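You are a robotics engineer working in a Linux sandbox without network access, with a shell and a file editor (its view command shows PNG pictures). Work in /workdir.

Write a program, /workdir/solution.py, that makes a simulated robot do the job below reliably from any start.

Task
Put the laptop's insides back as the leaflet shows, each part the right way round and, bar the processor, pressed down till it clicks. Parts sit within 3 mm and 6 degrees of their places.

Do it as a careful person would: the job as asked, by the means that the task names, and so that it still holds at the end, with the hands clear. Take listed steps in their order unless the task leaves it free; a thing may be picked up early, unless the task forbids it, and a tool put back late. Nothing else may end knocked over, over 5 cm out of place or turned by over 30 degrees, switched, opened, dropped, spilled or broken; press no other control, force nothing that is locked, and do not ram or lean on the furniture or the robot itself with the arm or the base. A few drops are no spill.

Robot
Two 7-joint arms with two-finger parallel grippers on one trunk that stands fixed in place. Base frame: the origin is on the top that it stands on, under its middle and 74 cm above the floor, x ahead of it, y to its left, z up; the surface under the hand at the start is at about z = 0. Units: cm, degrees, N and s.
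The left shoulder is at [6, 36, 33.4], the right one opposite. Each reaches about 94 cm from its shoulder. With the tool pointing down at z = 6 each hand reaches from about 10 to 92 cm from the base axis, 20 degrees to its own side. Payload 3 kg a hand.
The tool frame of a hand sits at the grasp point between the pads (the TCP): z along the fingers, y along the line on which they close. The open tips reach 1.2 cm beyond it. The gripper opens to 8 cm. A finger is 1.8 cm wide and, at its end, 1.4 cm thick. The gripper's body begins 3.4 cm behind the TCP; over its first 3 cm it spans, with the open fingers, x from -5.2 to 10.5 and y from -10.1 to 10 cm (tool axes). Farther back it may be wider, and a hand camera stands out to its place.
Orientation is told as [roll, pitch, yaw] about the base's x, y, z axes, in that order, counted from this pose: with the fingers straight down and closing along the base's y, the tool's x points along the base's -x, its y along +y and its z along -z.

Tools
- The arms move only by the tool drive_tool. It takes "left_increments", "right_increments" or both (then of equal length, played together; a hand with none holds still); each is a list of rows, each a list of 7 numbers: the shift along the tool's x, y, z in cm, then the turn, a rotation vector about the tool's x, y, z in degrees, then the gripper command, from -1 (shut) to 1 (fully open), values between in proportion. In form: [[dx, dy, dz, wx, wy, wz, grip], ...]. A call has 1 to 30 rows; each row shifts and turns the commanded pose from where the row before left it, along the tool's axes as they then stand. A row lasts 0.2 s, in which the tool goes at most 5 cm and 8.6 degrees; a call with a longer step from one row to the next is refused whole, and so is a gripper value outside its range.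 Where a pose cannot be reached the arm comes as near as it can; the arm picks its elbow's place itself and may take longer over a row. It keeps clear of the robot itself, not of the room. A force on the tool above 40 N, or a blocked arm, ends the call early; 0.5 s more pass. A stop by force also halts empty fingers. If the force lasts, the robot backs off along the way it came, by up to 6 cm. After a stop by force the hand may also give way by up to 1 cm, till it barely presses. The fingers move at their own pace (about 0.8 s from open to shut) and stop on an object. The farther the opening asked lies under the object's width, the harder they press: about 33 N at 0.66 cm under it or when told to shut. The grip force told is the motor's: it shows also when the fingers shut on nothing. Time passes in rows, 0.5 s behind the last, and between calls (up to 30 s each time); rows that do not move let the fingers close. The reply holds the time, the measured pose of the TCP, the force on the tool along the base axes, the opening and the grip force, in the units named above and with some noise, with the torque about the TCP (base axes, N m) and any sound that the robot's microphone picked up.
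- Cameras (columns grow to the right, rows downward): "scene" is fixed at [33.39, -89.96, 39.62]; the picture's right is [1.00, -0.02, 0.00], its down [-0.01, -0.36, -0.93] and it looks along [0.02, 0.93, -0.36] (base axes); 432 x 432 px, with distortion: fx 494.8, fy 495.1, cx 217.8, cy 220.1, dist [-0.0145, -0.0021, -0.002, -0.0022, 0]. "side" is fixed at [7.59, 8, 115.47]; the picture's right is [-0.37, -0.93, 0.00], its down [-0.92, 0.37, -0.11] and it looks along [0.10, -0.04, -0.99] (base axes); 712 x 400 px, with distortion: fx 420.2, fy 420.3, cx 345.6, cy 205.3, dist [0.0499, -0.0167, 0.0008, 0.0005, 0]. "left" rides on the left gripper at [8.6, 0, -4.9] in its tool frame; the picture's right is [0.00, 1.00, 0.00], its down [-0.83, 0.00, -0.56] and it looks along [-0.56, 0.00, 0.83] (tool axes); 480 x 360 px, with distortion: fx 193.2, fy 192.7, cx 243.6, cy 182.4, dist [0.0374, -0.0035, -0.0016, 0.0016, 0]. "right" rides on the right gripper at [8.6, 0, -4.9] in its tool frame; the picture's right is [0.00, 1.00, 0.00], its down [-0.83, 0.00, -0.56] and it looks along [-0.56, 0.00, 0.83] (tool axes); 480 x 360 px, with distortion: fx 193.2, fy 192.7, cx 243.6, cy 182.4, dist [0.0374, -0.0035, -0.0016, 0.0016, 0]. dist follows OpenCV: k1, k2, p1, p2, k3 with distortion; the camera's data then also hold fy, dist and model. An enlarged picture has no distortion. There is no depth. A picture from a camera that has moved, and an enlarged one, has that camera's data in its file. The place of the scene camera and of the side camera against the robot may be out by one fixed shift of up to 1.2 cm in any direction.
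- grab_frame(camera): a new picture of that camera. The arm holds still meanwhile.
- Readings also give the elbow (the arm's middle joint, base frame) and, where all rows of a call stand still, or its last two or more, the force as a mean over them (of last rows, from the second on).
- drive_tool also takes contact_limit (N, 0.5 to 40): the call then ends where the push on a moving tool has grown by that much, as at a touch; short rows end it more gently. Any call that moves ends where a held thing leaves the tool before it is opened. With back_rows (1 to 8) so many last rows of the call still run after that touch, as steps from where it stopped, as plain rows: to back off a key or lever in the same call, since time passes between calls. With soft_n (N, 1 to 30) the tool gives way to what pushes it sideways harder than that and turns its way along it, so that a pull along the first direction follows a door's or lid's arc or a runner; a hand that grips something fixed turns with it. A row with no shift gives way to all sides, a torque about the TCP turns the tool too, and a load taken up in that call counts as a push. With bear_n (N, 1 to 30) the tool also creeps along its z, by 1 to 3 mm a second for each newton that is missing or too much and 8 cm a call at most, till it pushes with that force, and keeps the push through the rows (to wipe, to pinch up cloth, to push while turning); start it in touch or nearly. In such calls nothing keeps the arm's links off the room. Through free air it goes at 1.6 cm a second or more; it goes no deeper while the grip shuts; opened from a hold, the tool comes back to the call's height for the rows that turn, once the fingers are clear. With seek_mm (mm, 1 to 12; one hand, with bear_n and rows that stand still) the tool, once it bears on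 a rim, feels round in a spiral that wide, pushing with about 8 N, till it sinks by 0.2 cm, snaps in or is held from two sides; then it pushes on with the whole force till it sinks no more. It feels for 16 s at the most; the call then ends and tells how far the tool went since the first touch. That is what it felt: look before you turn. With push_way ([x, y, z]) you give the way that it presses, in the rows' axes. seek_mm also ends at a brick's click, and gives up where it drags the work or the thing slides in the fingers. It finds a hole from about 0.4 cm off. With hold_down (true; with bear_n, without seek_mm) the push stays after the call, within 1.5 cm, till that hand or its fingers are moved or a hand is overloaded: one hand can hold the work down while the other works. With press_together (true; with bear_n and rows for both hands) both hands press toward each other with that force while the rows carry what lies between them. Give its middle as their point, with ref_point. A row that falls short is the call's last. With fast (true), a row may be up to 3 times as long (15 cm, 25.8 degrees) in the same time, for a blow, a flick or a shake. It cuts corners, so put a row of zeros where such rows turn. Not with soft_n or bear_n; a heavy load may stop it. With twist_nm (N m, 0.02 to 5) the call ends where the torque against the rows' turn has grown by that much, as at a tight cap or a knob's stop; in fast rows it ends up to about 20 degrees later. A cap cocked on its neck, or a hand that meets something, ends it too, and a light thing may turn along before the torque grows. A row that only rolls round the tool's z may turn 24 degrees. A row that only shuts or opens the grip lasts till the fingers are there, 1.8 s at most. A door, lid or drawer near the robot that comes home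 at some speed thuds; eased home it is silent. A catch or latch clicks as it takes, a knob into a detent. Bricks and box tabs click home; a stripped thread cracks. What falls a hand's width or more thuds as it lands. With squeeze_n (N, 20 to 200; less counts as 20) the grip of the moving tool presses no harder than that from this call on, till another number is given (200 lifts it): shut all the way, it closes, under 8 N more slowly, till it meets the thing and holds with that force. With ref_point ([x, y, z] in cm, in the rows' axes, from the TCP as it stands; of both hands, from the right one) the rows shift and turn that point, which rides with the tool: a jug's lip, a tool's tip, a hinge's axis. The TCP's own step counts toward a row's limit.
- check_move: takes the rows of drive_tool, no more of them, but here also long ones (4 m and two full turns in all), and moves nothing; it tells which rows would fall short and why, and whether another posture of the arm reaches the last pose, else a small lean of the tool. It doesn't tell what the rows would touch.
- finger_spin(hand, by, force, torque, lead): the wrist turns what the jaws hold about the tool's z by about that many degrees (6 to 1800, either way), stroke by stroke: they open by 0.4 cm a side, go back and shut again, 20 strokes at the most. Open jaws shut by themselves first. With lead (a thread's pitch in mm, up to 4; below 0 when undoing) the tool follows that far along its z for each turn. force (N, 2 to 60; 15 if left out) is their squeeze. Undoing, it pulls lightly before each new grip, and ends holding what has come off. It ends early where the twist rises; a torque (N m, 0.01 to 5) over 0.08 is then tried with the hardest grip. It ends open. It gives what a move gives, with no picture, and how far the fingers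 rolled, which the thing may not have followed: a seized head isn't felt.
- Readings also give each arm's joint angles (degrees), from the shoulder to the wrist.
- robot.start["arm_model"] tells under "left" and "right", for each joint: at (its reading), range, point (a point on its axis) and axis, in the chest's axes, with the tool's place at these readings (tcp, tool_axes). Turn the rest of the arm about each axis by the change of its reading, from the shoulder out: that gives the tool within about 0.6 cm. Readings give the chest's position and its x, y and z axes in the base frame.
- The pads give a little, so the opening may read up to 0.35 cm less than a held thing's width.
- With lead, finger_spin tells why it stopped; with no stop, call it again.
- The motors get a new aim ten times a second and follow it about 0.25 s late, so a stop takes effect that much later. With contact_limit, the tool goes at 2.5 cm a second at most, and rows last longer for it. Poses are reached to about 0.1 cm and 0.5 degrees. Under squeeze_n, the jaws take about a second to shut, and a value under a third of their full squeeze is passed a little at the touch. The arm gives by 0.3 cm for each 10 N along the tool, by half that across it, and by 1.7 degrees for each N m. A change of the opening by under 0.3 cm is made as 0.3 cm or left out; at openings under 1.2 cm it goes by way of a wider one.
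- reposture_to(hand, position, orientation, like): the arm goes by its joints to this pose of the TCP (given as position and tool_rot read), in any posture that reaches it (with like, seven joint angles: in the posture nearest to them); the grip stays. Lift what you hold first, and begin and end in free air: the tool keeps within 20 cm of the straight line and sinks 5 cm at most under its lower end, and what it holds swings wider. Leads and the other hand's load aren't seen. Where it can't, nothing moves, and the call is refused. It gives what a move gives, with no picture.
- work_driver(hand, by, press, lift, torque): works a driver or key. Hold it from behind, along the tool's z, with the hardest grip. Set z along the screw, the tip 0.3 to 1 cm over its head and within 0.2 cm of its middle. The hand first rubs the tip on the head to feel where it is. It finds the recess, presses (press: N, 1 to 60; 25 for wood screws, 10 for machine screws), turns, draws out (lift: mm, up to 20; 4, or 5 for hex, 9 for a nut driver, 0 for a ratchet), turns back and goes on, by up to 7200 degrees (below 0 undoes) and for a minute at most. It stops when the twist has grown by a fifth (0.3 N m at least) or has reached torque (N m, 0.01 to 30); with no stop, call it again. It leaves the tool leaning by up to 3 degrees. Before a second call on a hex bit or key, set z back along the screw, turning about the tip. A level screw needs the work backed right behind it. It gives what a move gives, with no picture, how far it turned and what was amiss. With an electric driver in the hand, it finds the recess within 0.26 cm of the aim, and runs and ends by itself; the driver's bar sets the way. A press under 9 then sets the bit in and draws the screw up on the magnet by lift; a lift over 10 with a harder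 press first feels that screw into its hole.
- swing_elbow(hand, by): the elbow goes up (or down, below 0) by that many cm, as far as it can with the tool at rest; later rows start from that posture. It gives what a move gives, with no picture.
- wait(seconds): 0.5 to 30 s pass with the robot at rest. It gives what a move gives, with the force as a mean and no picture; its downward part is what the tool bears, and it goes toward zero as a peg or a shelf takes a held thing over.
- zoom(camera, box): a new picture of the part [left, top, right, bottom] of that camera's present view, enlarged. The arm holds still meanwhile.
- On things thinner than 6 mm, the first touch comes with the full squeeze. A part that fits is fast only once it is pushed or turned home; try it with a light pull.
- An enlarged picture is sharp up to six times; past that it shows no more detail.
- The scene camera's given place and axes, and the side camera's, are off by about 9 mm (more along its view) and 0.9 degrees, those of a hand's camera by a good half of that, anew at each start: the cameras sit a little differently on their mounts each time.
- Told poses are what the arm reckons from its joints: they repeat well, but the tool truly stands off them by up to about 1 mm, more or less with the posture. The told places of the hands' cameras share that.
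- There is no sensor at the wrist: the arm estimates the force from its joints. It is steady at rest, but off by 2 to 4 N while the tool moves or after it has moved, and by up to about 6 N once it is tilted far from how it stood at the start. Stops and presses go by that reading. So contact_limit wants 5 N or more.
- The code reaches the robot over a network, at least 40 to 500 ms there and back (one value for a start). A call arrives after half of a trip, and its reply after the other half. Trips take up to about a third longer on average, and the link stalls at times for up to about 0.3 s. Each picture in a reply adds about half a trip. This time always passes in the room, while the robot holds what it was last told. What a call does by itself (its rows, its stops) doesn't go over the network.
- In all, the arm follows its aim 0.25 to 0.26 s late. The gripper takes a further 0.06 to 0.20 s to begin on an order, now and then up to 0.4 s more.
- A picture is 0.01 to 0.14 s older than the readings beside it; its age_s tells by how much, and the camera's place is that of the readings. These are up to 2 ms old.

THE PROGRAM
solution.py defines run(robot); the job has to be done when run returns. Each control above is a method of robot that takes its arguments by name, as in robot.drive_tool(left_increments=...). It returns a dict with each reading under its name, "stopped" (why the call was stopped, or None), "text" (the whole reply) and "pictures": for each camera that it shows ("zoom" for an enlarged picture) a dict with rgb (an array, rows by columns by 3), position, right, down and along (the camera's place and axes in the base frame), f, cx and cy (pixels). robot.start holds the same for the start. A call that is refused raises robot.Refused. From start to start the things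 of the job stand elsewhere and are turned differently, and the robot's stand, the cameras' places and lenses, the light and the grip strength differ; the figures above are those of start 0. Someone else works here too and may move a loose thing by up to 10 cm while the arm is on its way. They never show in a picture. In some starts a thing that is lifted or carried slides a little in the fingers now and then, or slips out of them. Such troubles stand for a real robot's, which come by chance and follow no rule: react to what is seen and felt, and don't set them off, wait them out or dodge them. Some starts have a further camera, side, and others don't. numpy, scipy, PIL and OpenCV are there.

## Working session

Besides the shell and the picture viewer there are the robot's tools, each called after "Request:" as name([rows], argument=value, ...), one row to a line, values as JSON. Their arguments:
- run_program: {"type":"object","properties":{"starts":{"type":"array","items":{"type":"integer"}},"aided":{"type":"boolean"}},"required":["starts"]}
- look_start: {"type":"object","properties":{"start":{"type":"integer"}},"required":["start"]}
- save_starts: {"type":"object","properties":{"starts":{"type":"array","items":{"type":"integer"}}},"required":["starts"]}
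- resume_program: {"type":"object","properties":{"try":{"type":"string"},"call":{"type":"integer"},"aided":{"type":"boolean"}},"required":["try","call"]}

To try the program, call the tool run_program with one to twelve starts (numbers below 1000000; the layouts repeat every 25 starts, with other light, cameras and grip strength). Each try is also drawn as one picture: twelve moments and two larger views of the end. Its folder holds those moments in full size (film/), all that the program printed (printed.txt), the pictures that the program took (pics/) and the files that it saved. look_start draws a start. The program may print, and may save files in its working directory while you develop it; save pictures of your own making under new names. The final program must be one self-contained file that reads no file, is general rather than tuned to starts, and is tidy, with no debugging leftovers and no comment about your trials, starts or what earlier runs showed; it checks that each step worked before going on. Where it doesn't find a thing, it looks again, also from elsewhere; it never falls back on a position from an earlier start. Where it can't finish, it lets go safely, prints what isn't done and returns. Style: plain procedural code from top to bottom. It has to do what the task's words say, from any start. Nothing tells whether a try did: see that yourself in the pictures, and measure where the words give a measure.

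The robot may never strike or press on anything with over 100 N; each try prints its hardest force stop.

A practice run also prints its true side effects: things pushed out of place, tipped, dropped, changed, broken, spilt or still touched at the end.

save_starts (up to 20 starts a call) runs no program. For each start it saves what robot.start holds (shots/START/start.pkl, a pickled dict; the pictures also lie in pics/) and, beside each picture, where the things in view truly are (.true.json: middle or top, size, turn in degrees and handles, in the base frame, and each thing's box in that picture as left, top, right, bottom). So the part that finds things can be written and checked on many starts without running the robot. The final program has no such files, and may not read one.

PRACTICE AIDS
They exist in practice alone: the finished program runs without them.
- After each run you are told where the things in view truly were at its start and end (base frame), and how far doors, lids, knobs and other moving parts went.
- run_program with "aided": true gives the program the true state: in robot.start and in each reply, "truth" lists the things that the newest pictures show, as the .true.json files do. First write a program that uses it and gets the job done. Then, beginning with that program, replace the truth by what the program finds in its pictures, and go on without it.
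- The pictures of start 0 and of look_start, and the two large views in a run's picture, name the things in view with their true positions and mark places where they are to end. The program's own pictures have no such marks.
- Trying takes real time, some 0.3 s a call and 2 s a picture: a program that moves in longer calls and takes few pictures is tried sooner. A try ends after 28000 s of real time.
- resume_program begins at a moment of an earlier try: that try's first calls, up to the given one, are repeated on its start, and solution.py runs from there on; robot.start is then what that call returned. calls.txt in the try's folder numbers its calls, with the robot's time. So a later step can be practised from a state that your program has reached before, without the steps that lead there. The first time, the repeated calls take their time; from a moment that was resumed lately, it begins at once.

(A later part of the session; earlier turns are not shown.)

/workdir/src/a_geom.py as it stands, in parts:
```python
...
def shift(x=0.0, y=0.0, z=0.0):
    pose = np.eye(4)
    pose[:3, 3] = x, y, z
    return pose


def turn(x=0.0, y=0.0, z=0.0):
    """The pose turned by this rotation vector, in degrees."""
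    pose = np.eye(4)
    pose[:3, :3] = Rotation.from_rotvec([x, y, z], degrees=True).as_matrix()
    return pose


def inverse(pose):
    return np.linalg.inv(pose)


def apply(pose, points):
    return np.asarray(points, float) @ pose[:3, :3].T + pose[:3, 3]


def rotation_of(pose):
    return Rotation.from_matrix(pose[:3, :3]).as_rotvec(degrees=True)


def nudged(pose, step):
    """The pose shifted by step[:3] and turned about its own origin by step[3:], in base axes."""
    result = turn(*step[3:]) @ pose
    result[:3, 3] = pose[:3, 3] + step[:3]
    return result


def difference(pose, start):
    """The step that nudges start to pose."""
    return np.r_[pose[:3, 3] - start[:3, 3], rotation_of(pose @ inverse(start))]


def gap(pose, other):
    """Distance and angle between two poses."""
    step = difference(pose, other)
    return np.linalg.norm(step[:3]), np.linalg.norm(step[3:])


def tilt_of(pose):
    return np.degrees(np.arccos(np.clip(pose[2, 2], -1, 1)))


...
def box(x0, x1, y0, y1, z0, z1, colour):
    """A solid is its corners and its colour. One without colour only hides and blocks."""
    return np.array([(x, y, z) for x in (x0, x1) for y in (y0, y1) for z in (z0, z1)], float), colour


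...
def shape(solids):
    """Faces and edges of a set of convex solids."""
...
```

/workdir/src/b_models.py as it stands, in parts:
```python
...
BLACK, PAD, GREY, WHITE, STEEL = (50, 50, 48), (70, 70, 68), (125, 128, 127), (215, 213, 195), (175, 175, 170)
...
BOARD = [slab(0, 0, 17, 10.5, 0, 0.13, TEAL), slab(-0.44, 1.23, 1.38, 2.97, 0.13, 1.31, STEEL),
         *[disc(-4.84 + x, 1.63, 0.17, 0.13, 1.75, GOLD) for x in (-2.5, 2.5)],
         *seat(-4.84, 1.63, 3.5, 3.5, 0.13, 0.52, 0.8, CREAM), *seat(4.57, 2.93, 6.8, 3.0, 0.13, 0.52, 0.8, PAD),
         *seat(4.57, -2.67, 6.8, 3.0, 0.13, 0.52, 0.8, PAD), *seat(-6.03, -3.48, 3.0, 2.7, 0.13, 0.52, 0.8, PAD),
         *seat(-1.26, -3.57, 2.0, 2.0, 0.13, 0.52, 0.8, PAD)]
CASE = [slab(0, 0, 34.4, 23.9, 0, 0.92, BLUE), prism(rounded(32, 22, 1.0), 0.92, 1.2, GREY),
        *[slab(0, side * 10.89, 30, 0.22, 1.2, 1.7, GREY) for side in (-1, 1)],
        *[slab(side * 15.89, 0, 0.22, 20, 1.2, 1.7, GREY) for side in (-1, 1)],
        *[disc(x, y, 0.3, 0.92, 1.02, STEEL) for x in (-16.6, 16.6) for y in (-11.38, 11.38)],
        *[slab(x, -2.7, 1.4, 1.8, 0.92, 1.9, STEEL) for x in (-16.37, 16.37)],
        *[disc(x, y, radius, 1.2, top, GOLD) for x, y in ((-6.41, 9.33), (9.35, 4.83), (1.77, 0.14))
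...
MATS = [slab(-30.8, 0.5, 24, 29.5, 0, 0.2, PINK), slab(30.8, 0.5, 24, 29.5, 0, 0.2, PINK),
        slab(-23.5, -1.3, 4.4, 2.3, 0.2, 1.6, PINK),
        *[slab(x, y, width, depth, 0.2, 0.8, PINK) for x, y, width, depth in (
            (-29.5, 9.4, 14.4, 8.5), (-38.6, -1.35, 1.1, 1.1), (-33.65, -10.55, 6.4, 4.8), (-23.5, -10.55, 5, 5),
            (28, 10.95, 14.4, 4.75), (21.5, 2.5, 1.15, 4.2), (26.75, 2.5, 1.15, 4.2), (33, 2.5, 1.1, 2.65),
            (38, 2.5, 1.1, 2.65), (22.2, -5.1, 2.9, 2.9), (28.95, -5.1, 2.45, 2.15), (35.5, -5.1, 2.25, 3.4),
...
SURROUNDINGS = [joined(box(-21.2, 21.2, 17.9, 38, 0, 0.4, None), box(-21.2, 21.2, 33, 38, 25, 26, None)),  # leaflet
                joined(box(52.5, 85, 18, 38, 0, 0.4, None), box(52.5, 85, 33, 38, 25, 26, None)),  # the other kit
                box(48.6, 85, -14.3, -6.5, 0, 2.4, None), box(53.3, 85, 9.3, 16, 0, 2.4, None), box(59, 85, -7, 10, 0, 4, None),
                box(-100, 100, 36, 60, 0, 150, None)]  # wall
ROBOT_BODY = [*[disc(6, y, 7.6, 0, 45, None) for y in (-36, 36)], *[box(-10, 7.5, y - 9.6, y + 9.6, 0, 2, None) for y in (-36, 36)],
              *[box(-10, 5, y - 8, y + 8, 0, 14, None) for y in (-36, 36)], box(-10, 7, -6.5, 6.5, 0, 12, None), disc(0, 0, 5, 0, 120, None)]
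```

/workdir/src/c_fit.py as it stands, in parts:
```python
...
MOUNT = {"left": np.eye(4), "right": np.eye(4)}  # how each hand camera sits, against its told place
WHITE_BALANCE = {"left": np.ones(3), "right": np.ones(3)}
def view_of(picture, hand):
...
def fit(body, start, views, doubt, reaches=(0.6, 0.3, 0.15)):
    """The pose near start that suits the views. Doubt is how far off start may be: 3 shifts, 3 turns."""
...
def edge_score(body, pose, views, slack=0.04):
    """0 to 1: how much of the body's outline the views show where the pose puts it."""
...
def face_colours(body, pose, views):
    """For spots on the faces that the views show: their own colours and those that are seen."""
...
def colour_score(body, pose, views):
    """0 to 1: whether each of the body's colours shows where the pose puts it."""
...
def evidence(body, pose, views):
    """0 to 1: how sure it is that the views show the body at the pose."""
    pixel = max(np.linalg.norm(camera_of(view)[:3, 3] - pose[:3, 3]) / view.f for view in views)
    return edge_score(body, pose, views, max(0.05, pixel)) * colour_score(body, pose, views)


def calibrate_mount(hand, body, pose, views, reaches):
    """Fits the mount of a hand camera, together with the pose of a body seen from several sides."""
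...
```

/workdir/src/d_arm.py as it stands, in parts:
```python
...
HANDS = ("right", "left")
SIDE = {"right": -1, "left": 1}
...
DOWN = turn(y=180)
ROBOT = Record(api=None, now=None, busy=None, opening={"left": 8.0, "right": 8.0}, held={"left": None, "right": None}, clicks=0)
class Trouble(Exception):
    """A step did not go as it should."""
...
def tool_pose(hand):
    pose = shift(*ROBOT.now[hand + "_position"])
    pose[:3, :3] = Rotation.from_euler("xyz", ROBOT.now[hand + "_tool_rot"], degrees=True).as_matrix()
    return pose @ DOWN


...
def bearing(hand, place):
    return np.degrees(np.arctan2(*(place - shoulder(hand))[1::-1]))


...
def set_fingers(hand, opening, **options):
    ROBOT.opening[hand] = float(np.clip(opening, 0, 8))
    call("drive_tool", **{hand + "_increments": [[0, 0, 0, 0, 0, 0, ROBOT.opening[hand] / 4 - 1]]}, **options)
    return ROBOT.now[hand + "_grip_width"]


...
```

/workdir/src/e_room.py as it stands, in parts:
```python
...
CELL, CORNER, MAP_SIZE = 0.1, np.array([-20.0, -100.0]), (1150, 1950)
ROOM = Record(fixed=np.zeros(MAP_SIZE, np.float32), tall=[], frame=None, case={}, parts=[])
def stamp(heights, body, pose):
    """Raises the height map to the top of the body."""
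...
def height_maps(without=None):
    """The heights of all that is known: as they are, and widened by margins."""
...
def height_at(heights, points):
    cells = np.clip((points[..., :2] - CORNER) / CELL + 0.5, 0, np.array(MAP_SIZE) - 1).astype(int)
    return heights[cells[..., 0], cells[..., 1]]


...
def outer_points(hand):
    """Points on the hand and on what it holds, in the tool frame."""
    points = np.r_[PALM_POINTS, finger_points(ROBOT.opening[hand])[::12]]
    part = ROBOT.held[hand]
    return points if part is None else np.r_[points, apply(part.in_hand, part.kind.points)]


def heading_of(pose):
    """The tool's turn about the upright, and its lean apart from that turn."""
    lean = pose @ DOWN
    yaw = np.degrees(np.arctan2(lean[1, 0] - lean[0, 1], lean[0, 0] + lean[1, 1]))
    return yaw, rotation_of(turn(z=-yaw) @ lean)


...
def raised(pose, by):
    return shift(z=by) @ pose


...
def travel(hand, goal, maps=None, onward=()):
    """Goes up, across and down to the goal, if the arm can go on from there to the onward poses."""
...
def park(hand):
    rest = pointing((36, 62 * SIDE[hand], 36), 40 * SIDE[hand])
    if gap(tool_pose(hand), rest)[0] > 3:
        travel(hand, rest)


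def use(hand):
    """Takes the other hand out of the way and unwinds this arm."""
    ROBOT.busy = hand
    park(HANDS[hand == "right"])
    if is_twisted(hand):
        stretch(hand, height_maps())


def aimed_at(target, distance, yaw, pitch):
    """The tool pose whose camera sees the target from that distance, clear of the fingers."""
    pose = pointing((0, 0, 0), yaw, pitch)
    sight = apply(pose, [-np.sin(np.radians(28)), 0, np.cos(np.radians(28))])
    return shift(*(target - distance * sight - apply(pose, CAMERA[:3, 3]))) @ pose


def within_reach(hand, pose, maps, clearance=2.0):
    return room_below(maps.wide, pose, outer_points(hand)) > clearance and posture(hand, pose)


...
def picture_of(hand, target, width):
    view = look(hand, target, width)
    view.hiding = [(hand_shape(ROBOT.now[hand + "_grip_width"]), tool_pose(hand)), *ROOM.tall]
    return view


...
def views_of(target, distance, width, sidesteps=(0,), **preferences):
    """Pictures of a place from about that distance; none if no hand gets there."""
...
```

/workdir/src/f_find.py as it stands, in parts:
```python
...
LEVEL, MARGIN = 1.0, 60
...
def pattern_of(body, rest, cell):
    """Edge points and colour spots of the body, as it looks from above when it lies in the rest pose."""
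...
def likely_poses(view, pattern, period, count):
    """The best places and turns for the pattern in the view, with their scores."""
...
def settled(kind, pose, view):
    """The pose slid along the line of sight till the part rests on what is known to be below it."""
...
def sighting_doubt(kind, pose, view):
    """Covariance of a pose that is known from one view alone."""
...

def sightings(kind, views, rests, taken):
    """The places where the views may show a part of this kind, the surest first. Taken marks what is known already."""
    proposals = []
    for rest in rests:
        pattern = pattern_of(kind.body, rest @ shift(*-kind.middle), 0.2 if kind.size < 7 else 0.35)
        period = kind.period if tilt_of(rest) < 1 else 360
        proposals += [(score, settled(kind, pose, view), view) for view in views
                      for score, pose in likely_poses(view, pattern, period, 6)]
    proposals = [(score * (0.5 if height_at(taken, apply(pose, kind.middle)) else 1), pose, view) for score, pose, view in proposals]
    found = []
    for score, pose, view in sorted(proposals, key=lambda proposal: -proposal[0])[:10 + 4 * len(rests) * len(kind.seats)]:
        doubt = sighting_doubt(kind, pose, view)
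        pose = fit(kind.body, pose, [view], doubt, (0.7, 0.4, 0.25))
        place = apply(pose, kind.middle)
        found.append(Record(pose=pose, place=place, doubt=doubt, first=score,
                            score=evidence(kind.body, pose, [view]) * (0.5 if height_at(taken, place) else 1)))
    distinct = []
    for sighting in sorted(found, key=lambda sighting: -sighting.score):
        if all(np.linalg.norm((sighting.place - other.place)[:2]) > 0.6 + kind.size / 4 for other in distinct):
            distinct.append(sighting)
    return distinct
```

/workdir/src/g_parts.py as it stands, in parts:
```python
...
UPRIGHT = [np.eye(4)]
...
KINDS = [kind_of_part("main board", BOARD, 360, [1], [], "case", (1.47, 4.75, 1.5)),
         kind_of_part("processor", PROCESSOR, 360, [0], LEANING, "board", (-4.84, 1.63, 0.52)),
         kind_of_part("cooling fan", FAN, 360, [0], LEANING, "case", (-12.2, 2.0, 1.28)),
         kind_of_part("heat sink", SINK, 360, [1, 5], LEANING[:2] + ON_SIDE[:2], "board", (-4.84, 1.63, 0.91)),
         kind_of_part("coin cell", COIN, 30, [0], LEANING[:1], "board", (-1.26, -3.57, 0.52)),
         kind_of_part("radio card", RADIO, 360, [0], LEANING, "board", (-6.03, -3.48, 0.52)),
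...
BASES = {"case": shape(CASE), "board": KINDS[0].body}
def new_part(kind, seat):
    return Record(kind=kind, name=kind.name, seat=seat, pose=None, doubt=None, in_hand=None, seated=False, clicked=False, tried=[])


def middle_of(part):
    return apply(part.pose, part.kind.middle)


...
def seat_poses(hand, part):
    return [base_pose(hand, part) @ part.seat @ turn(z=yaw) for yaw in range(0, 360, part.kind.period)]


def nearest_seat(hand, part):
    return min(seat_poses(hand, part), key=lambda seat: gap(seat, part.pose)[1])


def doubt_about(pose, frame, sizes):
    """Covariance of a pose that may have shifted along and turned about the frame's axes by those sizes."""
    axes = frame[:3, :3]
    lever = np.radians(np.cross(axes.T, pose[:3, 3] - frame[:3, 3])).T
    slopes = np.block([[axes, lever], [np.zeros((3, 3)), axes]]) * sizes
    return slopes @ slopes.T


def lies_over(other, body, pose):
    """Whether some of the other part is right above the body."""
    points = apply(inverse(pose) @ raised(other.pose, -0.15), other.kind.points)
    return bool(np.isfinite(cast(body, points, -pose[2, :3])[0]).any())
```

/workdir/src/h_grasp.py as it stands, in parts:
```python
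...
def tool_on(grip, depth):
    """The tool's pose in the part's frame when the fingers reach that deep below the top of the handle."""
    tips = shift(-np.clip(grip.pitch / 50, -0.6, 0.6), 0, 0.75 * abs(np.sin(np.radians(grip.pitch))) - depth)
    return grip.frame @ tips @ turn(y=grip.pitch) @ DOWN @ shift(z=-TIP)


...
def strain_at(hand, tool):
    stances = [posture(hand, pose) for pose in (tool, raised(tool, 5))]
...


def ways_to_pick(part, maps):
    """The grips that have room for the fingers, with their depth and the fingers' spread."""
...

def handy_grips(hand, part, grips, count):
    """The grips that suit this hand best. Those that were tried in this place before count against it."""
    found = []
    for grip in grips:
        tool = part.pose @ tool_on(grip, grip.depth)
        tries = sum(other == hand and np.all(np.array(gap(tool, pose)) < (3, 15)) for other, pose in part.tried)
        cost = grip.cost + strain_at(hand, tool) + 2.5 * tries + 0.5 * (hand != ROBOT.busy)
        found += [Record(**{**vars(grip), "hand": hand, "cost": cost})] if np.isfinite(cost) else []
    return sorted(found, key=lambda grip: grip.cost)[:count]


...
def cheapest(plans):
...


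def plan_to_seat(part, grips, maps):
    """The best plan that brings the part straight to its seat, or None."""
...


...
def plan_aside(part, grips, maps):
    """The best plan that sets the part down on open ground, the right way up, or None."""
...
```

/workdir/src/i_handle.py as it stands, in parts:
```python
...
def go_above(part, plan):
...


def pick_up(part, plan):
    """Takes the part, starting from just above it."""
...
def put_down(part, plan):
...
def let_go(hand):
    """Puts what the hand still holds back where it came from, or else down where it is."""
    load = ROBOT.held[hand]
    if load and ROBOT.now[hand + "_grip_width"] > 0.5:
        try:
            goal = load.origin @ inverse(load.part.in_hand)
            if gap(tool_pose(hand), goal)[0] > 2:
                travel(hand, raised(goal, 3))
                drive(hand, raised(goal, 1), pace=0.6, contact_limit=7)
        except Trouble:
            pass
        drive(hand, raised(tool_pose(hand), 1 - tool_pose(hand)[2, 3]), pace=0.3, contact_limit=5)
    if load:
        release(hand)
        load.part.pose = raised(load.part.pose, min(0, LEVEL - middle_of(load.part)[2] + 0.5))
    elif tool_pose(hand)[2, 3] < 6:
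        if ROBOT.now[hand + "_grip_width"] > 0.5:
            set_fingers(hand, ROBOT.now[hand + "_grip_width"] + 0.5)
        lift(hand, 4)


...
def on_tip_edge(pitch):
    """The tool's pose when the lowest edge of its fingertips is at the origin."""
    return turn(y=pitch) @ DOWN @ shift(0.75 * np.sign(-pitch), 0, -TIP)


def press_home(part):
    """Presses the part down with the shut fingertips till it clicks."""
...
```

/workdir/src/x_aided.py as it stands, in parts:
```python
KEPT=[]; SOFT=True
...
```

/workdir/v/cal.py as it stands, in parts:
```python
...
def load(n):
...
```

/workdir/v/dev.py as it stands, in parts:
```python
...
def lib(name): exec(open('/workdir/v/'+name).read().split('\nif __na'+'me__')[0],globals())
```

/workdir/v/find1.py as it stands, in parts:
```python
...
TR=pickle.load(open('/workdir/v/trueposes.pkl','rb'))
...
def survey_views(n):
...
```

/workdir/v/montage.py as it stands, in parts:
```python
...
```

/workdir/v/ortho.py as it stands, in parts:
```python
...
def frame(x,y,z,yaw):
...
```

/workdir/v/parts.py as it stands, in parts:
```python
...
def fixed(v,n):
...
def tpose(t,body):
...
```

```bash
cd /workdir; python3 - <<'E'
def sub(f,a,b,n=1):
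    s=open(f).read(); assert a in s,(f,a); open(f,'w').write(s.replace(a,b) if n==0 else s.replace(a,b,n))
sub('src/i_handle.py','0.75 * np.sign(-pitch)','0.75 * np.sign(pitch)')
sub('src/i_handle.py','''        if ROBOT.now[hand + "_grip_width"] > 0.5:
            set_fingers(hand, ROBOT.now[hand + "_grip_width"] + 0.5)''','''        if ROBOT.now[hand + "_grip_width"] > ROBOT.opening[hand] + 0.5:
            set_fingers(hand, ROBOT.now[hand + "_grip_width"] + 0.5)''')
sub('src/e_room.py','''    part = ROBOT.held[hand]
    return points if part is None else np.r_[points, apply(part.in_hand, part.kind.points)]''','''    load = ROBOT.held[hand]
    return points if load is None else np.r_[points, apply(load.part.in_hand, load.part.kind.points)]''')
sub('src/h_grasp.py','''def handy_grips(hand, part, grips, count):
    """The grips that suit this hand best. Those that were tried in this place before count against it."""
    found = []
    for grip in grips:
        tool = part.pose @ tool_on(grip, grip.depth)
        tries = sum(other == hand and np.all(np.array(gap(tool, pose)) < (3, 15)) for other, pose in part.tried)
        cost = grip.cost + strain_at(hand, tool) + 2.5 * tries + 0.5 * (hand != ROBOT.busy)
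''','''def tries_of(part, hand, tool):
    """How often this hand has gone for the part in much the same pose."""
    return sum(other == hand and np.all(np.array(gap(tool, pose)) < (3, 15)) for other, pose in part.tried)


def handy_grips(hand, part, grips, count):
    """The grips that suit this hand best."""
    found = []
    for grip in grips:
        tool = part.pose @ tool_on(grip, grip.depth)
        cost = grip.cost + strain_at(hand, tool) + 2.5 * tries_of(part, hand, tool) + 0.5 * (hand != ROBOT.busy)
''')
s=open('src/f_find.py').read()
a=s.index('def sightings(')
s=s[:a]+'''def sightings(kind, views, rests, taken, together=False):
    """The places where the views may show a part of this kind, the surest first. Taken marks what is known already."""
    def novelty(pose):
        place = apply(pose, kind.middle)
        refuted = sum(np.linalg.norm((place - other)[:2]) < 1.5 for other in kind.refuted)
        return (0.5 if height_at(taken, place) else 1.0) * 0.6 ** refuted

    proposals = []
    for rest in rests:
        pattern = pattern_of(kind.body, rest @ shift(*-kind.middle), 0.2 if kind.size < 7 else 0.35)
        period = kind.period if tilt_of(rest) < 1 else 360
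        poses = [(score, settled(kind, pose, view), view) for view in views for score, pose in likely_poses(view, pattern, period, 6)]
        poses.sort(key=lambda proposal: -proposal[0] * novelty(proposal[1]))
        proposals += poses[:(3 if together else 10 if len(rests) == 1 else 5) * len(kind.seats)]
    found = []
    for _, pose, view in proposals:
        doubt, used = sighting_doubt(kind, pose, view), views if together else [view]
        pose = fit(kind.body, pose, used, doubt, (0.7, 0.4, 0.25, 0.15) if together else (0.7, 0.4, 0.25))
        found.append(Record(pose=pose, place=apply(pose, kind.middle), doubt=doubt, score=evidence(kind.body, pose, used) * novelty(pose)))
    return found


def distinct(kind, found):
    """The surest of the sightings in each place, leaving out the parts of this kind that are known."""
    kept, places = [], [middle_of(part) for part in ROOM.parts if part.kind is kind and part.pose is not None]
    for sighting in sorted(found, key=lambda sighting: -sighting.score):
        if all(np.linalg.norm((sighting.place - place)[:2]) > 0.4 + kind.size / 5 for place in places):
            kept.append(sighting)
            places.append(sighting.place)
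    return kept
'''
s=s.replace('''    """The places where the views may show a part of this kind, the surest first. Taken marks what is known already."""''','''    """Poses in which the views may show a part of this kind. Taken marks the places of things that are known already."""''')
open('src/f_find.py','w').write(s)
E
cat > src/j_survey.py <<'E'
# ---------------------------------------------------------------- looking for the case and the parts

def furnish(case):
    """Enters the case, and the things that stand round it, into the map of the room."""
    ROOM.frame = shift(*case[:2, 3]) @ turn(z=heading_of(case @ DOWN)[0])
    ROOM.tall = [(shape(ROBOT_BODY), np.eye(4)), (shape(SURROUNDINGS), ROOM.frame)]
    ROOM.fixed[:] = 0
    for body, pose in [*ROOM.tall, (shape(CASE + MATS), ROOM.frame)]:
        stamp(ROOM.fixed, body, pose)


def find_case():
    case = BASES["case"]
    stamp(ROOM.fixed, shape(ROBOT_BODY), np.eye(4))
    use("right")
    for y in (-8, 8, -26):
        target = np.array([36, y, LEVEL])
        travel("right", aimed_at(target, 42, 0, 24))
        view = picture_of("right", target, 80)
        poses = [fit(case, pose, [view], [0.5, 0.5, 0.5, 1, 1, 1], (1.5, 1.0, 0.5))
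                 for _, pose in likely_poses(view, pattern_of(case, np.eye(4), 0.4), 360, 3)]
        poses = [pose @ turn(z=yaw) for pose in poses for yaw in (0, 180)]
        best = max(poses, key=lambda pose: evidence(case, pose, [view]))
        if evidence(case, best, [view]) > 0.25:
            return best
    raise Trouble("the case was not found")


def calibrate(hand, rough):
    """Looks at the case from several sides, to learn where it is and how this hand's camera sits and sees."""
    case, maps, middle, views = BASES["case"], height_maps(), apply(rough, [0, 0, 1.2]), []
    use(hand)
    for yaw, pitch in ((-80, 30), (-80, 0), (0, 4), (0, 30), (80, 30), (80, 4)):
        pose = aimed_at(middle, 22, bearing(hand, middle) - SIDE[hand] * yaw, pitch)
        if within_reach(hand, pose, maps):
            travel(hand, pose, maps)
            views += [picture_of(hand, apply(rough, [x, 0, 1.2]), 26) for x in (-8, 8)]
    pose = fit(case, rough, views[::3], [0.5, 0.5, 0.5, 1, 1, 1], (1.2,))
    ROOM.case[hand] = calibrate_mount(hand, case, pose, views, (1.5, 1.2, 1.0, 0.7, 0.5, 0.3, 0.2, 0.15, 0.12, 0.12, 0.12))
    own, seen = face_colours(case, ROOM.case[hand], views)
    WHITE_BALANCE[hand] = 0.92 * np.array(GREY) / np.median(seen[np.all(own == GREY, axis=1)], axis=0)
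    if edge_score(case, ROOM.case[hand], views) < 0.4:
        raise Trouble(f"the {hand} camera does not see the case clearly")


def taken_places():
    """Marks where no further part is to be expected, or where something known could pass for one."""
    taken = np.zeros(MAP_SIZE, np.float32)
    stamp(taken, shape([solid for solid in CASE if solid[1] == STEEL] + [box(-100, -51, -40, 40, 0, 1, None)]), ROOM.frame)
    for part in ROOM.parts:
        if part.pose is not None:
            stamp(taken, shape(BOARD[1:2]) if part.name == "main board" else part.kind.body, raised(part.pose, 1))
    return cv2.dilate(taken, np.ones((5, 5)))


def recognise(parts, views, together=False):
    """Searches the views for these parts, the large ones first. Those that are not seen are left without a pose."""
    for part in parts:
        part.pose = None
    for kind in sorted(KINDS, key=lambda kind: (kind.name in ("lid hinge", "coin cell"), -kind.size)):
        wanted = [part for part in parts if part.kind is kind]
        if not wanted or not views:
            continue
        taken = taken_places()
        found = sightings(kind, views, UPRIGHT, taken, together)
        if sum(sighting.score > 0.5 for sighting in distinct(kind, found)) < len(wanted):
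            found += sightings(kind, views, kind.rests, taken, together)
        for part, sighting in zip(wanted, distinct(kind, found)):
            if sighting.score > 0.22:
                part.pose, part.doubt = sighting.pose, sighting.doubt


def survey(round_number):
    """Looks all over the table for the loose parts, in each round from other places."""
    views, sway = [], (0, 8, -8)[round_number % 3]
    for row, across in enumerate((-44, -27, -9, 9, 27, 44)[::SIDE[ROBOT.busy]]):
        for x in (12, 33, 55)[::1 if row % 2 else -1]:
            spots = np.array([(x + dx, ROOM.frame[1, 3] - across + sway + dy, LEVEL) for dx in range(-10, 11, 2) for dy in range(-10, 11, 2)])
            spots = spots[height_at(cv2.dilate(ROOM.fixed, np.ones((61, 61))), spots) < 2.5]
            if len(spots):
                target = min(spots, key=lambda spot: np.hypot(spot[0] - x, spot[1] - ROOM.frame[1, 3] + across - sway))
                views += views_of(target, 35, 45, turned=5 * sway)
    recognise([part for part in ROOM.parts if not part.seated], views)


def examine(part):
    """Measures the part's pose from two close pictures. Tells whether it is there."""
    kind, place = part.kind, middle_of(part)
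    views = views_of(place, 13 + kind.size / 2, 1.3 * kind.size + 5, (-0.3, 0.3), turned=60 * (len(kind.refuted) % 3))
    if not views:
        return False
    poses = [fit(kind.body, part.pose, views, part.doubt, (0.6, 0.4, 0.25, 0.15, 0.1))]
    if evidence(kind.body, poses[0], views) < 0.5:
        recognise([part], views, together=True)
        poses += [] if part.pose is None else [fit(kind.body, part.pose, views, part.doubt, (0.15, 0.1))]
    part.pose = max(poses, key=lambda pose: evidence(kind.body, pose, views))
    part.doubt = doubt_about(part.pose, shift(*middle_of(part)), np.array([0.15, 0.15, 0.15, 3, 3, 3]))
    if evidence(kind.body, part.pose, views) > 0.3:
        return True
    kind.refuted.append(place)
    part.pose = None
    return False


def locate(part):
    """Finds the part: where it was last seen, else near there, else anywhere on the table."""
    if part.pose is not None:
        place = middle_of(part)
        if examine(part):
            return
        recognise([part], views_of(place, 30, 38))
    for round_number in range(1, 5):
        if part.pose is not None and examine(part):
            return
        if round_number < 4:
            survey(round_number)
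    raise Trouble(f"the {part.name} was not found")
E
cat > src/k_job.py <<'E'
# ---------------------------------------------------------------- the job

def is_in_seat(part, height):
    """Whether the part is in its place, the right way round, and stands no more than that above it."""
    step = difference(part.pose, nearest_seat(ROBOT.busy, part))
    turned = 0 if part.name == "coin cell" else abs(step[5])
    lean = np.radians(tilt_of(part.pose)) * part.kind.size / 4
    return np.linalg.norm(step[:2]) < 0.24 and turned < 5 and step[2] + lean < height


def move(part, to_seat):
    """Brings the part to its seat, if that is asked for and can be done, or else to open ground. Tells whether it moved."""
    maps = height_maps(part)
    grips = ways_to_pick(part, maps)
    for _ in range(5):
        plan = plan_to_seat(part, grips, maps) if to_seat else None
        if plan is None or plan.cost > 7:
            plan = cheapest([plan, plan_aside(part, grips, maps)])
        if plan is None:
            return False
        part.tried.append((plan.hand, part.pose @ tool_on(plan.grip, plan.depth)))
        try:
            go_above(part, plan)
        except Trouble:
            continue
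        pick_up(part, plan)
        put_down(part, plan)
        return True
    return False


def loose_parts(without):
    return [part for part in ROOM.parts if not part.seated and part.pose is not None and part is not without]


def in_the_way(part):
    """The loose parts that lie on this part or on its seat."""
    seat = raised(nearest_seat(ROBOT.busy, part), -2)
    poses = [part.pose] + [shift(x, y) @ seat for x in (-0.6, 0.6) for y in (-0.6, 0.6)]
    return [other for other in loose_parts(part) if any(lies_over(other, part.kind.body, pose) for pose in poses)]


def set_aside(parts):
    """Takes the first of these parts that can be moved to open ground. Tells whether there was one."""
    return any(examine(other) and move(other, False) for other in parts)


def neighbours(part):
    def distance(other):
        return np.linalg.norm(apply(other.pose, other.kind.points)[:, None] - apply(part.pose, part.kind.points), axis=2).min()

    return sorted((other for other in loose_parts(part) if distance(other) < 4), key=distance)


def work_on(part):
    """Takes one step toward having the part in place. Tells whether it is."""
    locate(part)
    if part.name == "processor" and is_in_seat(part, 0.16):
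        return True
    if part.name != "processor" and is_in_seat(part, 0.45) and part.presses < 2:
        part.presses += 1
        part.pose = nearest_seat(ROBOT.busy, part)
        press_home(part)
        return part.clicked
    part.presses = 0
    if not set_aside(in_the_way(part)) and not move(part, True) and not set_aside(neighbours(part)):
        raise Trouble(f"there is no way to grip the {part.name}")
    return False


def install(part):
    troubles = []
    for _ in range(14):
        try:
            if work_on(part):
                part.seated, part.pose = True, nearest_seat(ROBOT.busy, part)
                return
        except Trouble as trouble:
            troubles.append(trouble)
            let_go(ROBOT.busy)
            if len(troubles) == 8:
                break
    raise Trouble(troubles[-1] if troubles else f"the {part.name} does not go home")


def inspect():
    """Looks over the filled case, and marks the parts that are not as they should be."""
    views = [view for x in (-9, 9) for view in views_of(apply(ROOM.frame, [x, 0, 2]), 22, 26, (-0.3, 0.3))]
    for part in ROOM.parts:
        if part.name != "processor":
            others = [(other.kind.body, other.pose) for other in ROOM.parts if other is not part and other.name != "main board"]
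            seen = [Record(**{**vars(view), "hiding": view.hiding + others}) for view in views]
            part.doubt = doubt_about(part.pose, part.pose, np.array([0.15, 0.15, 0.15, 2, 2, 2]))
            part.pose = fit(part.kind.body, part.pose, seen, part.doubt, (0.4, 0.25, 0.15))
            part.seated = evidence(part.kind.body, part.pose, seen) > 0.2 and is_in_seat(part, 0.3)


def run(robot):
    ROBOT.api, ROBOT.now = robot, robot.start
    ROOM.parts = [new_part(kind, seat) for kind in KINDS for seat in kind.seats]
    try:
        rough = find_case()
        furnish(rough)
        for hand in HANDS:
            calibrate(hand, rough)
        furnish(nudged(ROOM.case["left"], difference(ROOM.case["right"], ROOM.case["left"]) / 2))
        survey(0)
        for _ in range(2):
            for part in ROOM.parts:
                if not part.seated:
                    install(part)
            inspect()
            if all(part.seated for part in ROOM.parts):
                break
    except Trouble as trouble:
        print("Stopped:", trouble)
    for hand in HANDS:
        try:
            let_go(hand)
            park(hand)
        except Trouble as trouble:
            print("Stopped:", trouble)
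    missing = [part.name for part in ROOM.parts if not part.seated]
    print("Not done: " + ", ".join(missing) if missing else "All parts are in place.")
E
sed -i 's/seated=False, clicked=False, tried=\[\])/seated=False, clicked=False, presses=0, tried=[])/' src/g_parts.py
cat > src/x_log.py <<'E'
import pickle, time as _time, traceback, builtins
_log=open('log.txt','w')
def log(*a): _log.write(' '.join(map(str,a))+'\n'); _log.flush()
def print(*a): log(*a); builtins.print(*a)
np.set_printoptions(precision=2,suppress=True,linewidth=170)
def pack(v): return dict(rgb=np.uint8(v.rgb),told=v.told,hand=v.hand,f=v.f,centre=v.centre,tool=v.hiding[0][1],w=v.w,mount=MOUNT[v.hand].copy(),wb=WHITE_BALANCE[v.hand].copy())
NCALL=[0]; KEPT=[]; LAST=[]; TRUTH={}
def at(): return '[%d %.0fs]'%(NCALL[0],ROBOT.now['time_s'])
def pp(p): return None if p is None else '%s yaw %.0f tilt %.0f'%(p[:3,3],heading_of(p@DOWN)[0],tilt_of(p))
def wrap(name):
    def deco(g):
        f=globals()[name]
        globals()[name]=lambda *a,**k: g(f,*a,**k)
    return deco
@wrap('call')
def _(f,control,**a):
    r=f(control,**a); NCALL[0]+=1
    for l in r['text'].splitlines():
        if l.startswith('heard'): log('     HEARD',at(),control,l)
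    if control=='check_move' and 'every row is in reach' not in r['text']: log('     check',r['text'].split('(')[-1][:110])
    if r.get('stopped') and 'force on the tool changed' not in r['stopped']: log('     STOPPED',at(),control,r['stopped'][:150])
    return r
@wrap('picture_of')
def _(f,h,*a):
    v=f(h,*a); v.w=ROBOT.now[h+'_grip_width']; LAST.append(v); del LAST[:-30]; return v
def keep(tag,name,pose,views):
    KEPT.append((tag,name,NCALL[0],pose,[pack(v) for v in views]))
    with open('kept.pkl','ab') as fh: pickle.dump(KEPT.pop(),fh)
_init=Trouble.__init__
def _ti(self,*a): _init(self,*a); log('   TROUBLE',at(),str(a[0])[:200])
Trouble.__init__=_ti
@wrap('stretch')
def _(f,h,m): log('     stretch',at(),h,ROBOT.now[h+'_joint angles']); f(h,m)
@wrap('calibrate')
def _(f,h,r): f(h,r); log('calib',at(),h,pp(ROOM.case[h]),WHITE_BALANCE[h]); keep('case',h,ROOM.case[h],[])
@wrap('recognise')
def _(f,parts,views,together=False):
    t=_time.process_time(); f(parts,views,together)
    if not together: keep('survey','',None,views)
    log('   recognise',at(),len(views),'views cpu %.0f'%(_time.process_time()-t),*['\n      %s %s'%(p.name,pp(None if p.pose is None else p.pose@shift(*p.kind.middle))) for p in parts] if not together else [pp(parts[0].pose)])
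@wrap('examine')
def _(f,p):
    q=p.pose; r=f(p); keep('examine',p.name,p.pose if r else q,LAST[-2:])
    log('  examine',at(),p.name,ROBOT.busy,r,r and pp(p.pose@shift(*p.kind.middle)),r and 'ev %.2f'%evidence(p.kind.body,p.pose,LAST[-2:]), difference(p.pose,nearest_seat(ROBOT.busy,p)) if r and gap(p.pose,nearest_seat(ROBOT.busy,p))[0]<2 else ''); return r
@wrap('install')
def _(f,p): log(p.name.upper(),at()); f(p)
@wrap('go_above')
def _(f,p,pl):
    g=pl.grip; log('  plan',at(),p.name,pl.hand,'SEAT' if pl.to_seat else 'ASIDE '+pp(pl.goal),'w %.2f'%g.width,g.frame[:3,3],'pitch',g.pitch,'depth %.2f drop %.2f spread %.1f cost %.1f'%(pl.depth,pl.drop,g.spread,pl.cost)); f(p,pl)
@wrap('check_hold')
def _(f,h,p,g):
    a=p.in_hand
    try: f(h,p,g)
    finally:
        keep('hold',p.name,tool_pose(h)@p.in_hand,LAST[-1:])
        log('   hold',at(),'w %.2f'%ROBOT.now[h+'_grip_width'],p.in_hand[:3,3]-a[:3,3],rotation_of(p.in_hand@inverse(a)),'%.2f'%edge_score(p.kind.body,tool_pose(h)@p.in_hand,LAST[-1:]))
SEAT=[None]
@wrap('seat_as_seen')
def _(f,h,p,s): r=f(h,p,s); SEAT[0]=r; log('   seat',difference(r,s)); return r
@wrap('release')
def _(f,h):
    L=ROBOT.held[h]; g=SEAT[0] if L.plan.to_seat and SEAT[0] is not None else L.plan.goal
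    log('   release',at(),difference(tool_pose(h)@L.part.in_hand,g),ROBOT.now[h+'_force']); f(h)
@wrap('bear_down')
def _(f,h,n,**k): a=tool_pose(h); f(h,n,**k); log('   bear',at(),n,k,difference(tool_pose(h),a)[:3],ROBOT.now[h+'_force'])
@wrap('inspect')
def _(f):
    f(); keep('inspect','',None,LAST[-4:])
    for p in ROOM.parts: log('inspect',p.name,p.seated,difference(p.pose,nearest_seat(ROBOT.busy,p)))
@wrap('run')
def _(f,robot):
    try: f(robot)
    except Exception: log(traceback.format_exc()); builtins.print('CRASH')
    log('end',at(),'cpu %.0f'%_time.process_time())
E
v/build log; cat > /tmp/t5.py <<'E'
exec(open("/workdir/v/dev.py").read()); lib("find1.py")
ROBOT.busy='right'
for n in map(int,sys.argv[1:]):
    d,F,vs=survey_views(n); furnish(F); ROOM.parts=[new_part(k,s) for k in KINDS for s in k.seats]
    t=time.time(); recognise(ROOM.parts,vs); print(n,'time %.0f'%(time.time()-t))
    T=d['truth']+[t for t,_ in d['close']]
    for p in ROOM.parts:
        ok=p.pose is not None and any(t['name']==p.name and np.linalg.norm((middle_of(p)-t['centre'])[:2])<1.2 for t in T)
        if not ok: print('  ',p.name,None if p.pose is None else middle_of(p))
    for p in ROOM.parts:
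        if p.pose is None: continue
        t=time.time(); maps=height_maps(p); g=ways_to_pick(p,maps); t1=time.time(); a=plan_to_seat(p,g,maps); t2=time.time()
        b=plan_aside(p,g,maps) if not a or a.cost>5 else None
        if not a or a.cost>5: print('    ',p.name,middle_of(p),'tilt %.0f'%tilt_of(p.pose),len(g),a and (a.hand,a.grip.pitch,'%.1f'%a.cost,'%.2f'%a.drop),b and (b.hand,b.grip.pitch,'%.1f'%b.cost,b.goal[:3,3],round(tilt_of(b.goal))),'t %.1f %.1f %.1f'%(t1-t,t2-t1,time.time()-t2))
E
export OMP_NUM_THREADS=1 OPENBLAS_NUM_THREADS=1; (python3 /tmp/t5.py 6 1 5 > /tmp/o1 2>&1 &  python3 /tmp/t5.py 10 21 22 > /tmp/o2 2>&1; wait); cat /tmp/o1 /tmp/o2
```

```text
6 time 23
   speaker [ 29.61 -30.47   2.2 ]
     processor [ 22.55 -22.8    0.17] tilt 10 0 None None t 0.2 0.0 0.1
     lid hinge [  8.86 -51.31   0.59] tilt 2 18 None ('right', 45, '3.0', array([ 46.  , -55.97,   0.2 ]), 0) t 0.2 0.0 0.1
     speaker [ 29.61 -30.47   2.2 ] tilt 95 69 None ('right', 45, '3.8', array([ 47.85, -58.12,   0.51]), 21) t 0.1 0.0 0.2
1 time 20
   processor None
     power jack [46.69 17.23  0.82] tilt 89 4 None None t 0.1 0.0 0.0
5 time 24
   processor None
     heat sink [20.13  5.09  1.53] tilt 90 22 None None t 0.3 0.0 0.3
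     lid hinge [  7.7  -23.68   0.56] tilt 4 0 None None t 0.2 0.0 0.1
     power jack [54.91 22.12  0.84] tilt 83 13 None None t 0.1 0.0 0.0
10 time 21
   lid hinge [29.46 -8.67  1.88]
     processor [17.99 -5.    0.09] tilt 2 2 None None t 0.2 0.0 0.1
     coin cell [ 39.57 -35.94   0.29] tilt 2 9 ('right', -12, '6.1', '0.00') ('right', 12, '6.1', array([ 48.  , -37.92,   0.2 ]), 0) t 0.1 0.1 0.3
     power jack [31.5  22.33  0.99] tilt 95 12 None ('right', -24, '4.7', array([ 46.15, -37.77,   0.45]), 21) t 0.1 0.0 0.2
21 time 17
   power jack [55.19 29.85  0.82]
     processor [  5.89 -16.32   0.09] tilt 1 0 None None t 0.1 0.0 0.1
     coin cell [ 26.79 -47.73   0.32] tilt 2 25 ('right', 12, '7.2', '0.00') ('right', -12, '7.2', array([ 50.  , -48.05,   0.2 ]), 0) t 0.1 0.1 0.3
     power jack [55.19 29.85  0.82] tilt 97 6 None ('left', -24, '5.2', array([44.23, 35.95,  0.49]), 21) t 0.1 0.0 0.1
22 time 19
   lid hinge [ 29.56 -28.69   1.82]
   lid hinge [29.42 -3.31  1.88]
```

```bash
cd /workdir; ls src
cat > v/plan0.py <<'E'
exec(open("/workdir/v/dev.py").read()); lib("find1.py")
ROBOT.busy='right'
KIND={k.name:k for k in KINDS}
import os
def scene(n):
    f='/tmp/scene%d.pkl'%n
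    for h in HANDS: ROOM.case[h]=MOUNTS[n][h][1]
    furnish(nudged(ROOM.case["left"], difference(ROOM.case["right"], ROOM.case["left"]) / 2))
    ROOM.parts=[new_part(k,s) for k in KINDS for s in k.seats]
    for t,p in TR[n]:
        q=[x for x in ROOM.parts if x.name==t['name'] and x.pose is None]
        if q: q[0].pose=p; q[0].t=t
if __name__=='__main__':
  for n in map(int,sys.argv[1:]):
    scene(n); print(n,ROOM.frame[:2,3])
    for p in ROOM.parts:
        if p.pose is not None:
            t=time.time(); maps=height_maps(p); g=ways_to_pick(p,maps); a=plan_to_seat(p,g,maps)
            b=plan_aside(p,g,maps) if not a or a.cost>5 else None
            if not a or a.cost>5: print('    ',p.name,middle_of(p),p.t['centre'],'tilt %.0f'%tilt_of(p.pose),len(g),a and (a.hand,a.grip.pitch,'%.1f'%a.cost,'%.2f'%a.drop),b and (b.hand,b.grip.pitch,'%.1f'%b.cost,b.goal[:3,3],round(tilt_of(b.goal))),[o.name for o in in_the_way(p)])
        p.pose=seat_poses('left',p)[0]; p.seated=True
E
export OMP_NUM_THREADS=1 OPENBLAS_NUM_THREADS=1; (python3 v/plan0.py 0 6 1 5 2 3 > /tmp/o1 2>&1 &  python3 v/plan0.py 10 21 22 23 14 12 > /tmp/o2 2>&1; wait); cat /tmp/o1 /tmp/o2
```

```text
a_geom.py
b_models.py
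c_fit.py
d_arm.py
e_room.py
f_find.py
g_parts.py
h_grasp.py
i_handle.py
j_survey.py
k_job.py
x_aided.py
x_base.py
x_close.py
x_collect.py
x_log.py
x_test.py
0 [36.4   3.92]
     processor [22.96 -0.16  0.84] [22.9, -0.1, 0.8] tilt 14 25 None ('right', 0, '0.1', array([20.  ,  1.92,  0.  ]), 0) []
6 [ 36.43 -15.97]
     processor [ 22.67 -23.06   0.75] [22.6, -23.1, 0.8] tilt 13 14 None ('left', -12, '2.6', array([48.  , 26.03,  0.2 ]), 0) []
1 [36.43 -1.  ]
     processor [37.99 -2.52  1.04] [37.9, -2.5, 1.1] tilt 0 0 None None []
     memory stick [ 24.67 -36.11   0.91] [24.6, -36.0, 1.0] tilt 0 43 ('right', 35, '5.5', '0.03') ('right', 45, '3.8', array([ 52. , -43. ,   0.2]), 0) []
     power jack [46.72 17.47  0.83] [46.7, 17.4, 0.9] tilt 79 4 None None []
5 [36.44 -6.04]
     processor [ 34.47 -19.38   1.07] [34.4, -19.4, 1.1] tilt 0 0 None None []
     heat sink [20.1   5.13  1.47] [20.0, 5.2, 1.4] tilt 90 22 None None []
     lid hinge [  7.71 -23.62   0.45] [7.7, -23.7, 0.6] tilt 0 0 None None []
2 [ 36.44 -16.02]
     processor [ 42.49 -31.42   1.08] [42.4, -31.4, 1.0] tilt 1 0 None None []
     coin cell [ 33.06 -55.18   0.32] [33.1, -55.2, 0.4] tilt 0 6 ('right', 24, '8.7', '0.13') ('right', 24, '7.3', array([ 48.  , -56.02,   0.2 ]), 0) []
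3 [ 36.37 -16.06]
     processor [ 41.49 -10.49   1.11] [41.5, -10.5, 1.1] tilt 0 0 None None []
10 [36.44  4.08]
     coin cell [ 39.6  -35.99   0.38] [39.6, -36.0, 0.4] tilt 0 10 ('right', 12, '6.0', '0.12') ('right', 12, '4.6', array([ 48.  , -37.92,   0.2 ]), 0) []
     power jack [31.29 22.36  0.84] [31.3, 22.4, 0.9] tilt 83 4 None ('right', 45, '7.9', array([ 46.23, -37.92,   0.49]), 21) []
21 [36.44 -6.05]
     processor [  5.78 -16.21   0.07] [5.8, -16.3, 0.2] tilt 1 0 None None []
     coin cell [ 26.78 -47.66   0.35] [26.7, -47.7, 0.4] tilt 0 23 ('right', 24, '8.3', '0.00') ('right', 24, '7.3', array([ 50.  , -46.05,   0.2 ]), 0) []
22 [ 36.42 -16.  ]
     lid hinge [ 28.61 -40.81   0.82] [28.6, -40.8, 0.8] tilt 109 8 None None []
23 [ 36.35 -16.04]
     processor [ 49.91 -42.3    0.81] [50.0, -42.2, 0.9] tilt 19 16 None ('right', -12, '0.8', array([20.  , -0.04,  0.  ]), 0) []
     lid hinge [ 12.61 -47.86   0.46] [12.6, -47.9, 0.6] tilt 0 18 None None []
     power jack [ 51.71 -11.72   0.49] [51.8, -11.7, 0.6] tilt 1 0 None None []
     flat battery [ 14.29 -60.04   0.42] [14.3, -60.1, 0.5] tilt 0 126 ('right', -24, '5.4', '0.00') ('right', 45, '2.2', array([ 52.  , -58.04,   0.2 ]), 0) []
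14 [ 36.41 -15.99]
     processor [ 37.32 -55.68   0.79] [37.3, -55.6, 0.7] tilt 13 39 None ('right', 0, '0.1', array([ 52.  , -57.99,   0.2 ]), 0) []
     lid hinge [ 29.23 -37.17   1.14] [29.2, -37.1, 1.1] tilt 34 7 ('left', -24, '6.3', '0.00') ('left', -24, '4.4', array([50.  , 26.01,  0.2 ]), 0) []
     hard drive [10.16  2.93  0.39] [10.2, 2.9, 0.4] tilt 0 0 None None []
12 [36.46  3.96]
     processor [ 29.97 -13.54   1.13] [29.9, -13.5, 1.1] tilt 3 0 None None []
     coin cell [ 25.55 -36.87   0.42] [25.5, -36.8, 0.4] tilt 0 20 ('left', 0, '5.1', '0.24') ('left', 0, '3.3', array([50.  , 43.96,  0.2 ]), 0) []
```

```bash
cd /workdir; cat > v/plan1.py <<'E'
exec(open("/workdir/v/dev.py").read()); lib("plan0.py")
LAY=pickle.load(open('/workdir/v/layouts.pkl','rb'))
def case_y(n):
    s=pickle.load(open('/workdir/shots/%d/start.pkl'%n,'rb')); pic=s['pictures']['scene']
    MOUNT['left']=np.eye(4); WHITE_BALANCE['left']=np.ones(3); v=view_of(pic,'left')
    return max((4,-1,-6,-11,-16),key=lambda y:colour_score(shape(CASE[:2]+MATS[:2]),shift(36.4,y,0)@turn(z=-90),[v]))
CY={n:case_y(n) for n in range(25)}
def scene2(n):
    if n in TR: scene(n)
    else:
        for h in HANDS: ROOM.case[h]=shift(36.42,CY[n],0)@turn(z=-90)
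        furnish(ROOM.case['left']); ROOM.parts=[new_part(k,s) for k in KINDS for s in k.seats]
    for t in LAY[n]:
        if any(x.name==t['name'] and x.pose is not None and np.linalg.norm(middle_of(x)-t['centre'])<1 for x in ROOM.parts): continue
        q=[x for x in ROOM.parts if x.name==t['name'] and x.pose is None]
        if q: q[0].pose=tpose(t,q[0].kind.body); q[0].t=t
if __name__=='__main__':
  for n in map(int,sys.argv[1:]):
    scene2(n); print(n,CY[n],'unseen:',[p.name for p in ROOM.parts if p.pose is None])
    for p in ROOM.parts:
        if p.pose is not None and not (p.name=='processor' and p.t['tilt']<4 and abs(p.t['centre'][2]-1.07)<.1 and abs(p.t['centre'][1]-CY[n])<19):
            maps=height_maps(p); g=ways_to_pick(p,maps); a=plan_to_seat(p,g,maps)
            b=plan_aside(p,g,maps) if not a else None
            if not a and not b or p.t['tilt']>45: print('    ',p.name,p.t['centre'],'yaw',p.t['yaw'],'tilt',p.t['tilt'],'grips',len(g),bool(b),[o.name for o in in_the_way(p)],[o.name for o in neighbours(p)])
        elif p.pose is not None: print('     WEDGE',apply(inverse(ROOM.frame),p.t['centre']),p.t['yaw'])
        p.pose=seat_poses('left',p)[0]; p.seated=True
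E
export OMP_NUM_THREADS=1 OPENBLAS_NUM_THREADS=1; (python3 v/plan1.py $(seq 0 12) > /tmp/o1 2>&1 &  python3 v/plan1.py $(seq 13 24) > /tmp/o2 2>&1; wait); cat /tmp/o1 /tmp/o2
```

```text
0 4 unseen: []
1 -6 unseen: []
     WEDGE [1.5  1.47 1.1 ] 0.0
     power jack [46.7, 17.4, 0.9] yaw 85.0 tilt 73 grips 4 False [] []
2 -16 unseen: []
     WEDGE [15.36  6.01  1.  ] 97.0
3 -16 unseen: []
     WEDGE [-5.54  5.14  1.1 ] 5.0
4 -6 unseen: []
     WEDGE [ 14.7  -10.82   1.1 ] -116.0
5 -6 unseen: []
     WEDGE [13.37 -2.03  1.1 ] 171.0
     heat sink [20.0, 5.2, 1.4] yaw -73.0 tilt 90 grips 22 False [] []
     lid hinge [7.7, -23.7, 0.6] yaw 24.0 tilt 0 grips 0 False [] []
6 -16 unseen: []
7 -1 unseen: []
     hard drive [9.6, 21.2, 0.4] yaw 20.0 tilt 0 grips 0 False [] []
8 -1 unseen: []
     WEDGE [10.6  -1.92  1.1 ] 153.0
     hard drive [20.3, 29.0, 0.9] yaw 62.0 tilt 6 grips 0 False [] []
9 4 unseen: []
     WEDGE [-7.4   5.38  1.1 ] -125.0
10 4 unseen: []
     power jack [31.3, 22.4, 0.9] yaw 82.0 tilt 75 grips 4 True [] []
11 -16 unseen: []
12 4 unseen: []
     processor [29.9, -13.5, 1.1] yaw 58.0 tilt 4 grips 0 False [] ['memory stick']
13 -6 unseen: []
     coin cell [26.3, -57.2, 0.4] yaw -101.0 tilt 0 grips 0 False [] ['memory stick']
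14 -11 unseen: []
     hard drive [10.2, 2.9, 0.4] yaw 108.0 tilt 0 grips 0 False [] []
15 4 unseen: []
     WEDGE [ 8.7  -1.92  1.1 ] -131.0
16 -16 unseen: []
     WEDGE [14.8   5.18  1.  ] -103.0
17 -16 unseen: []
     WEDGE [  9.2  -11.72   1.1 ] -156.0
18 -6 unseen: []
     lid hinge [64.5, -28.4, 0.6] yaw 18.0 tilt 0 grips 0 False [] []
19 -1 unseen: []
     WEDGE [-0.1   3.88  1.1 ] 61.0
20 -16 unseen: []
     WEDGE [ 1.   -2.32  1.1 ] -78.0
21 -11 unseen: []
     processor [5.8, -16.3, 0.2] yaw 94.0 tilt 0 grips 0 False [] []
22 -16 unseen: []
     lid hinge [28.6, -40.8, 0.8] yaw 111.0 tilt 107 grips 8 False [] []
23 -16 unseen: []
     lid hinge [12.6, -47.9, 0.6] yaw -52.0 tilt 0 grips 18 False [] []
     power jack [51.8, -11.7, 0.6] yaw 42.0 tilt 0 grips 0 False [] []
24 -11 unseen: []
     lid hinge [8.9, -46.9, 0.6] yaw 102.0 tilt 0 grips 2 False [] []
     power jack [58.1, 11.3, 0.6] yaw -49.0 tilt 0 grips 0 False [] []
```

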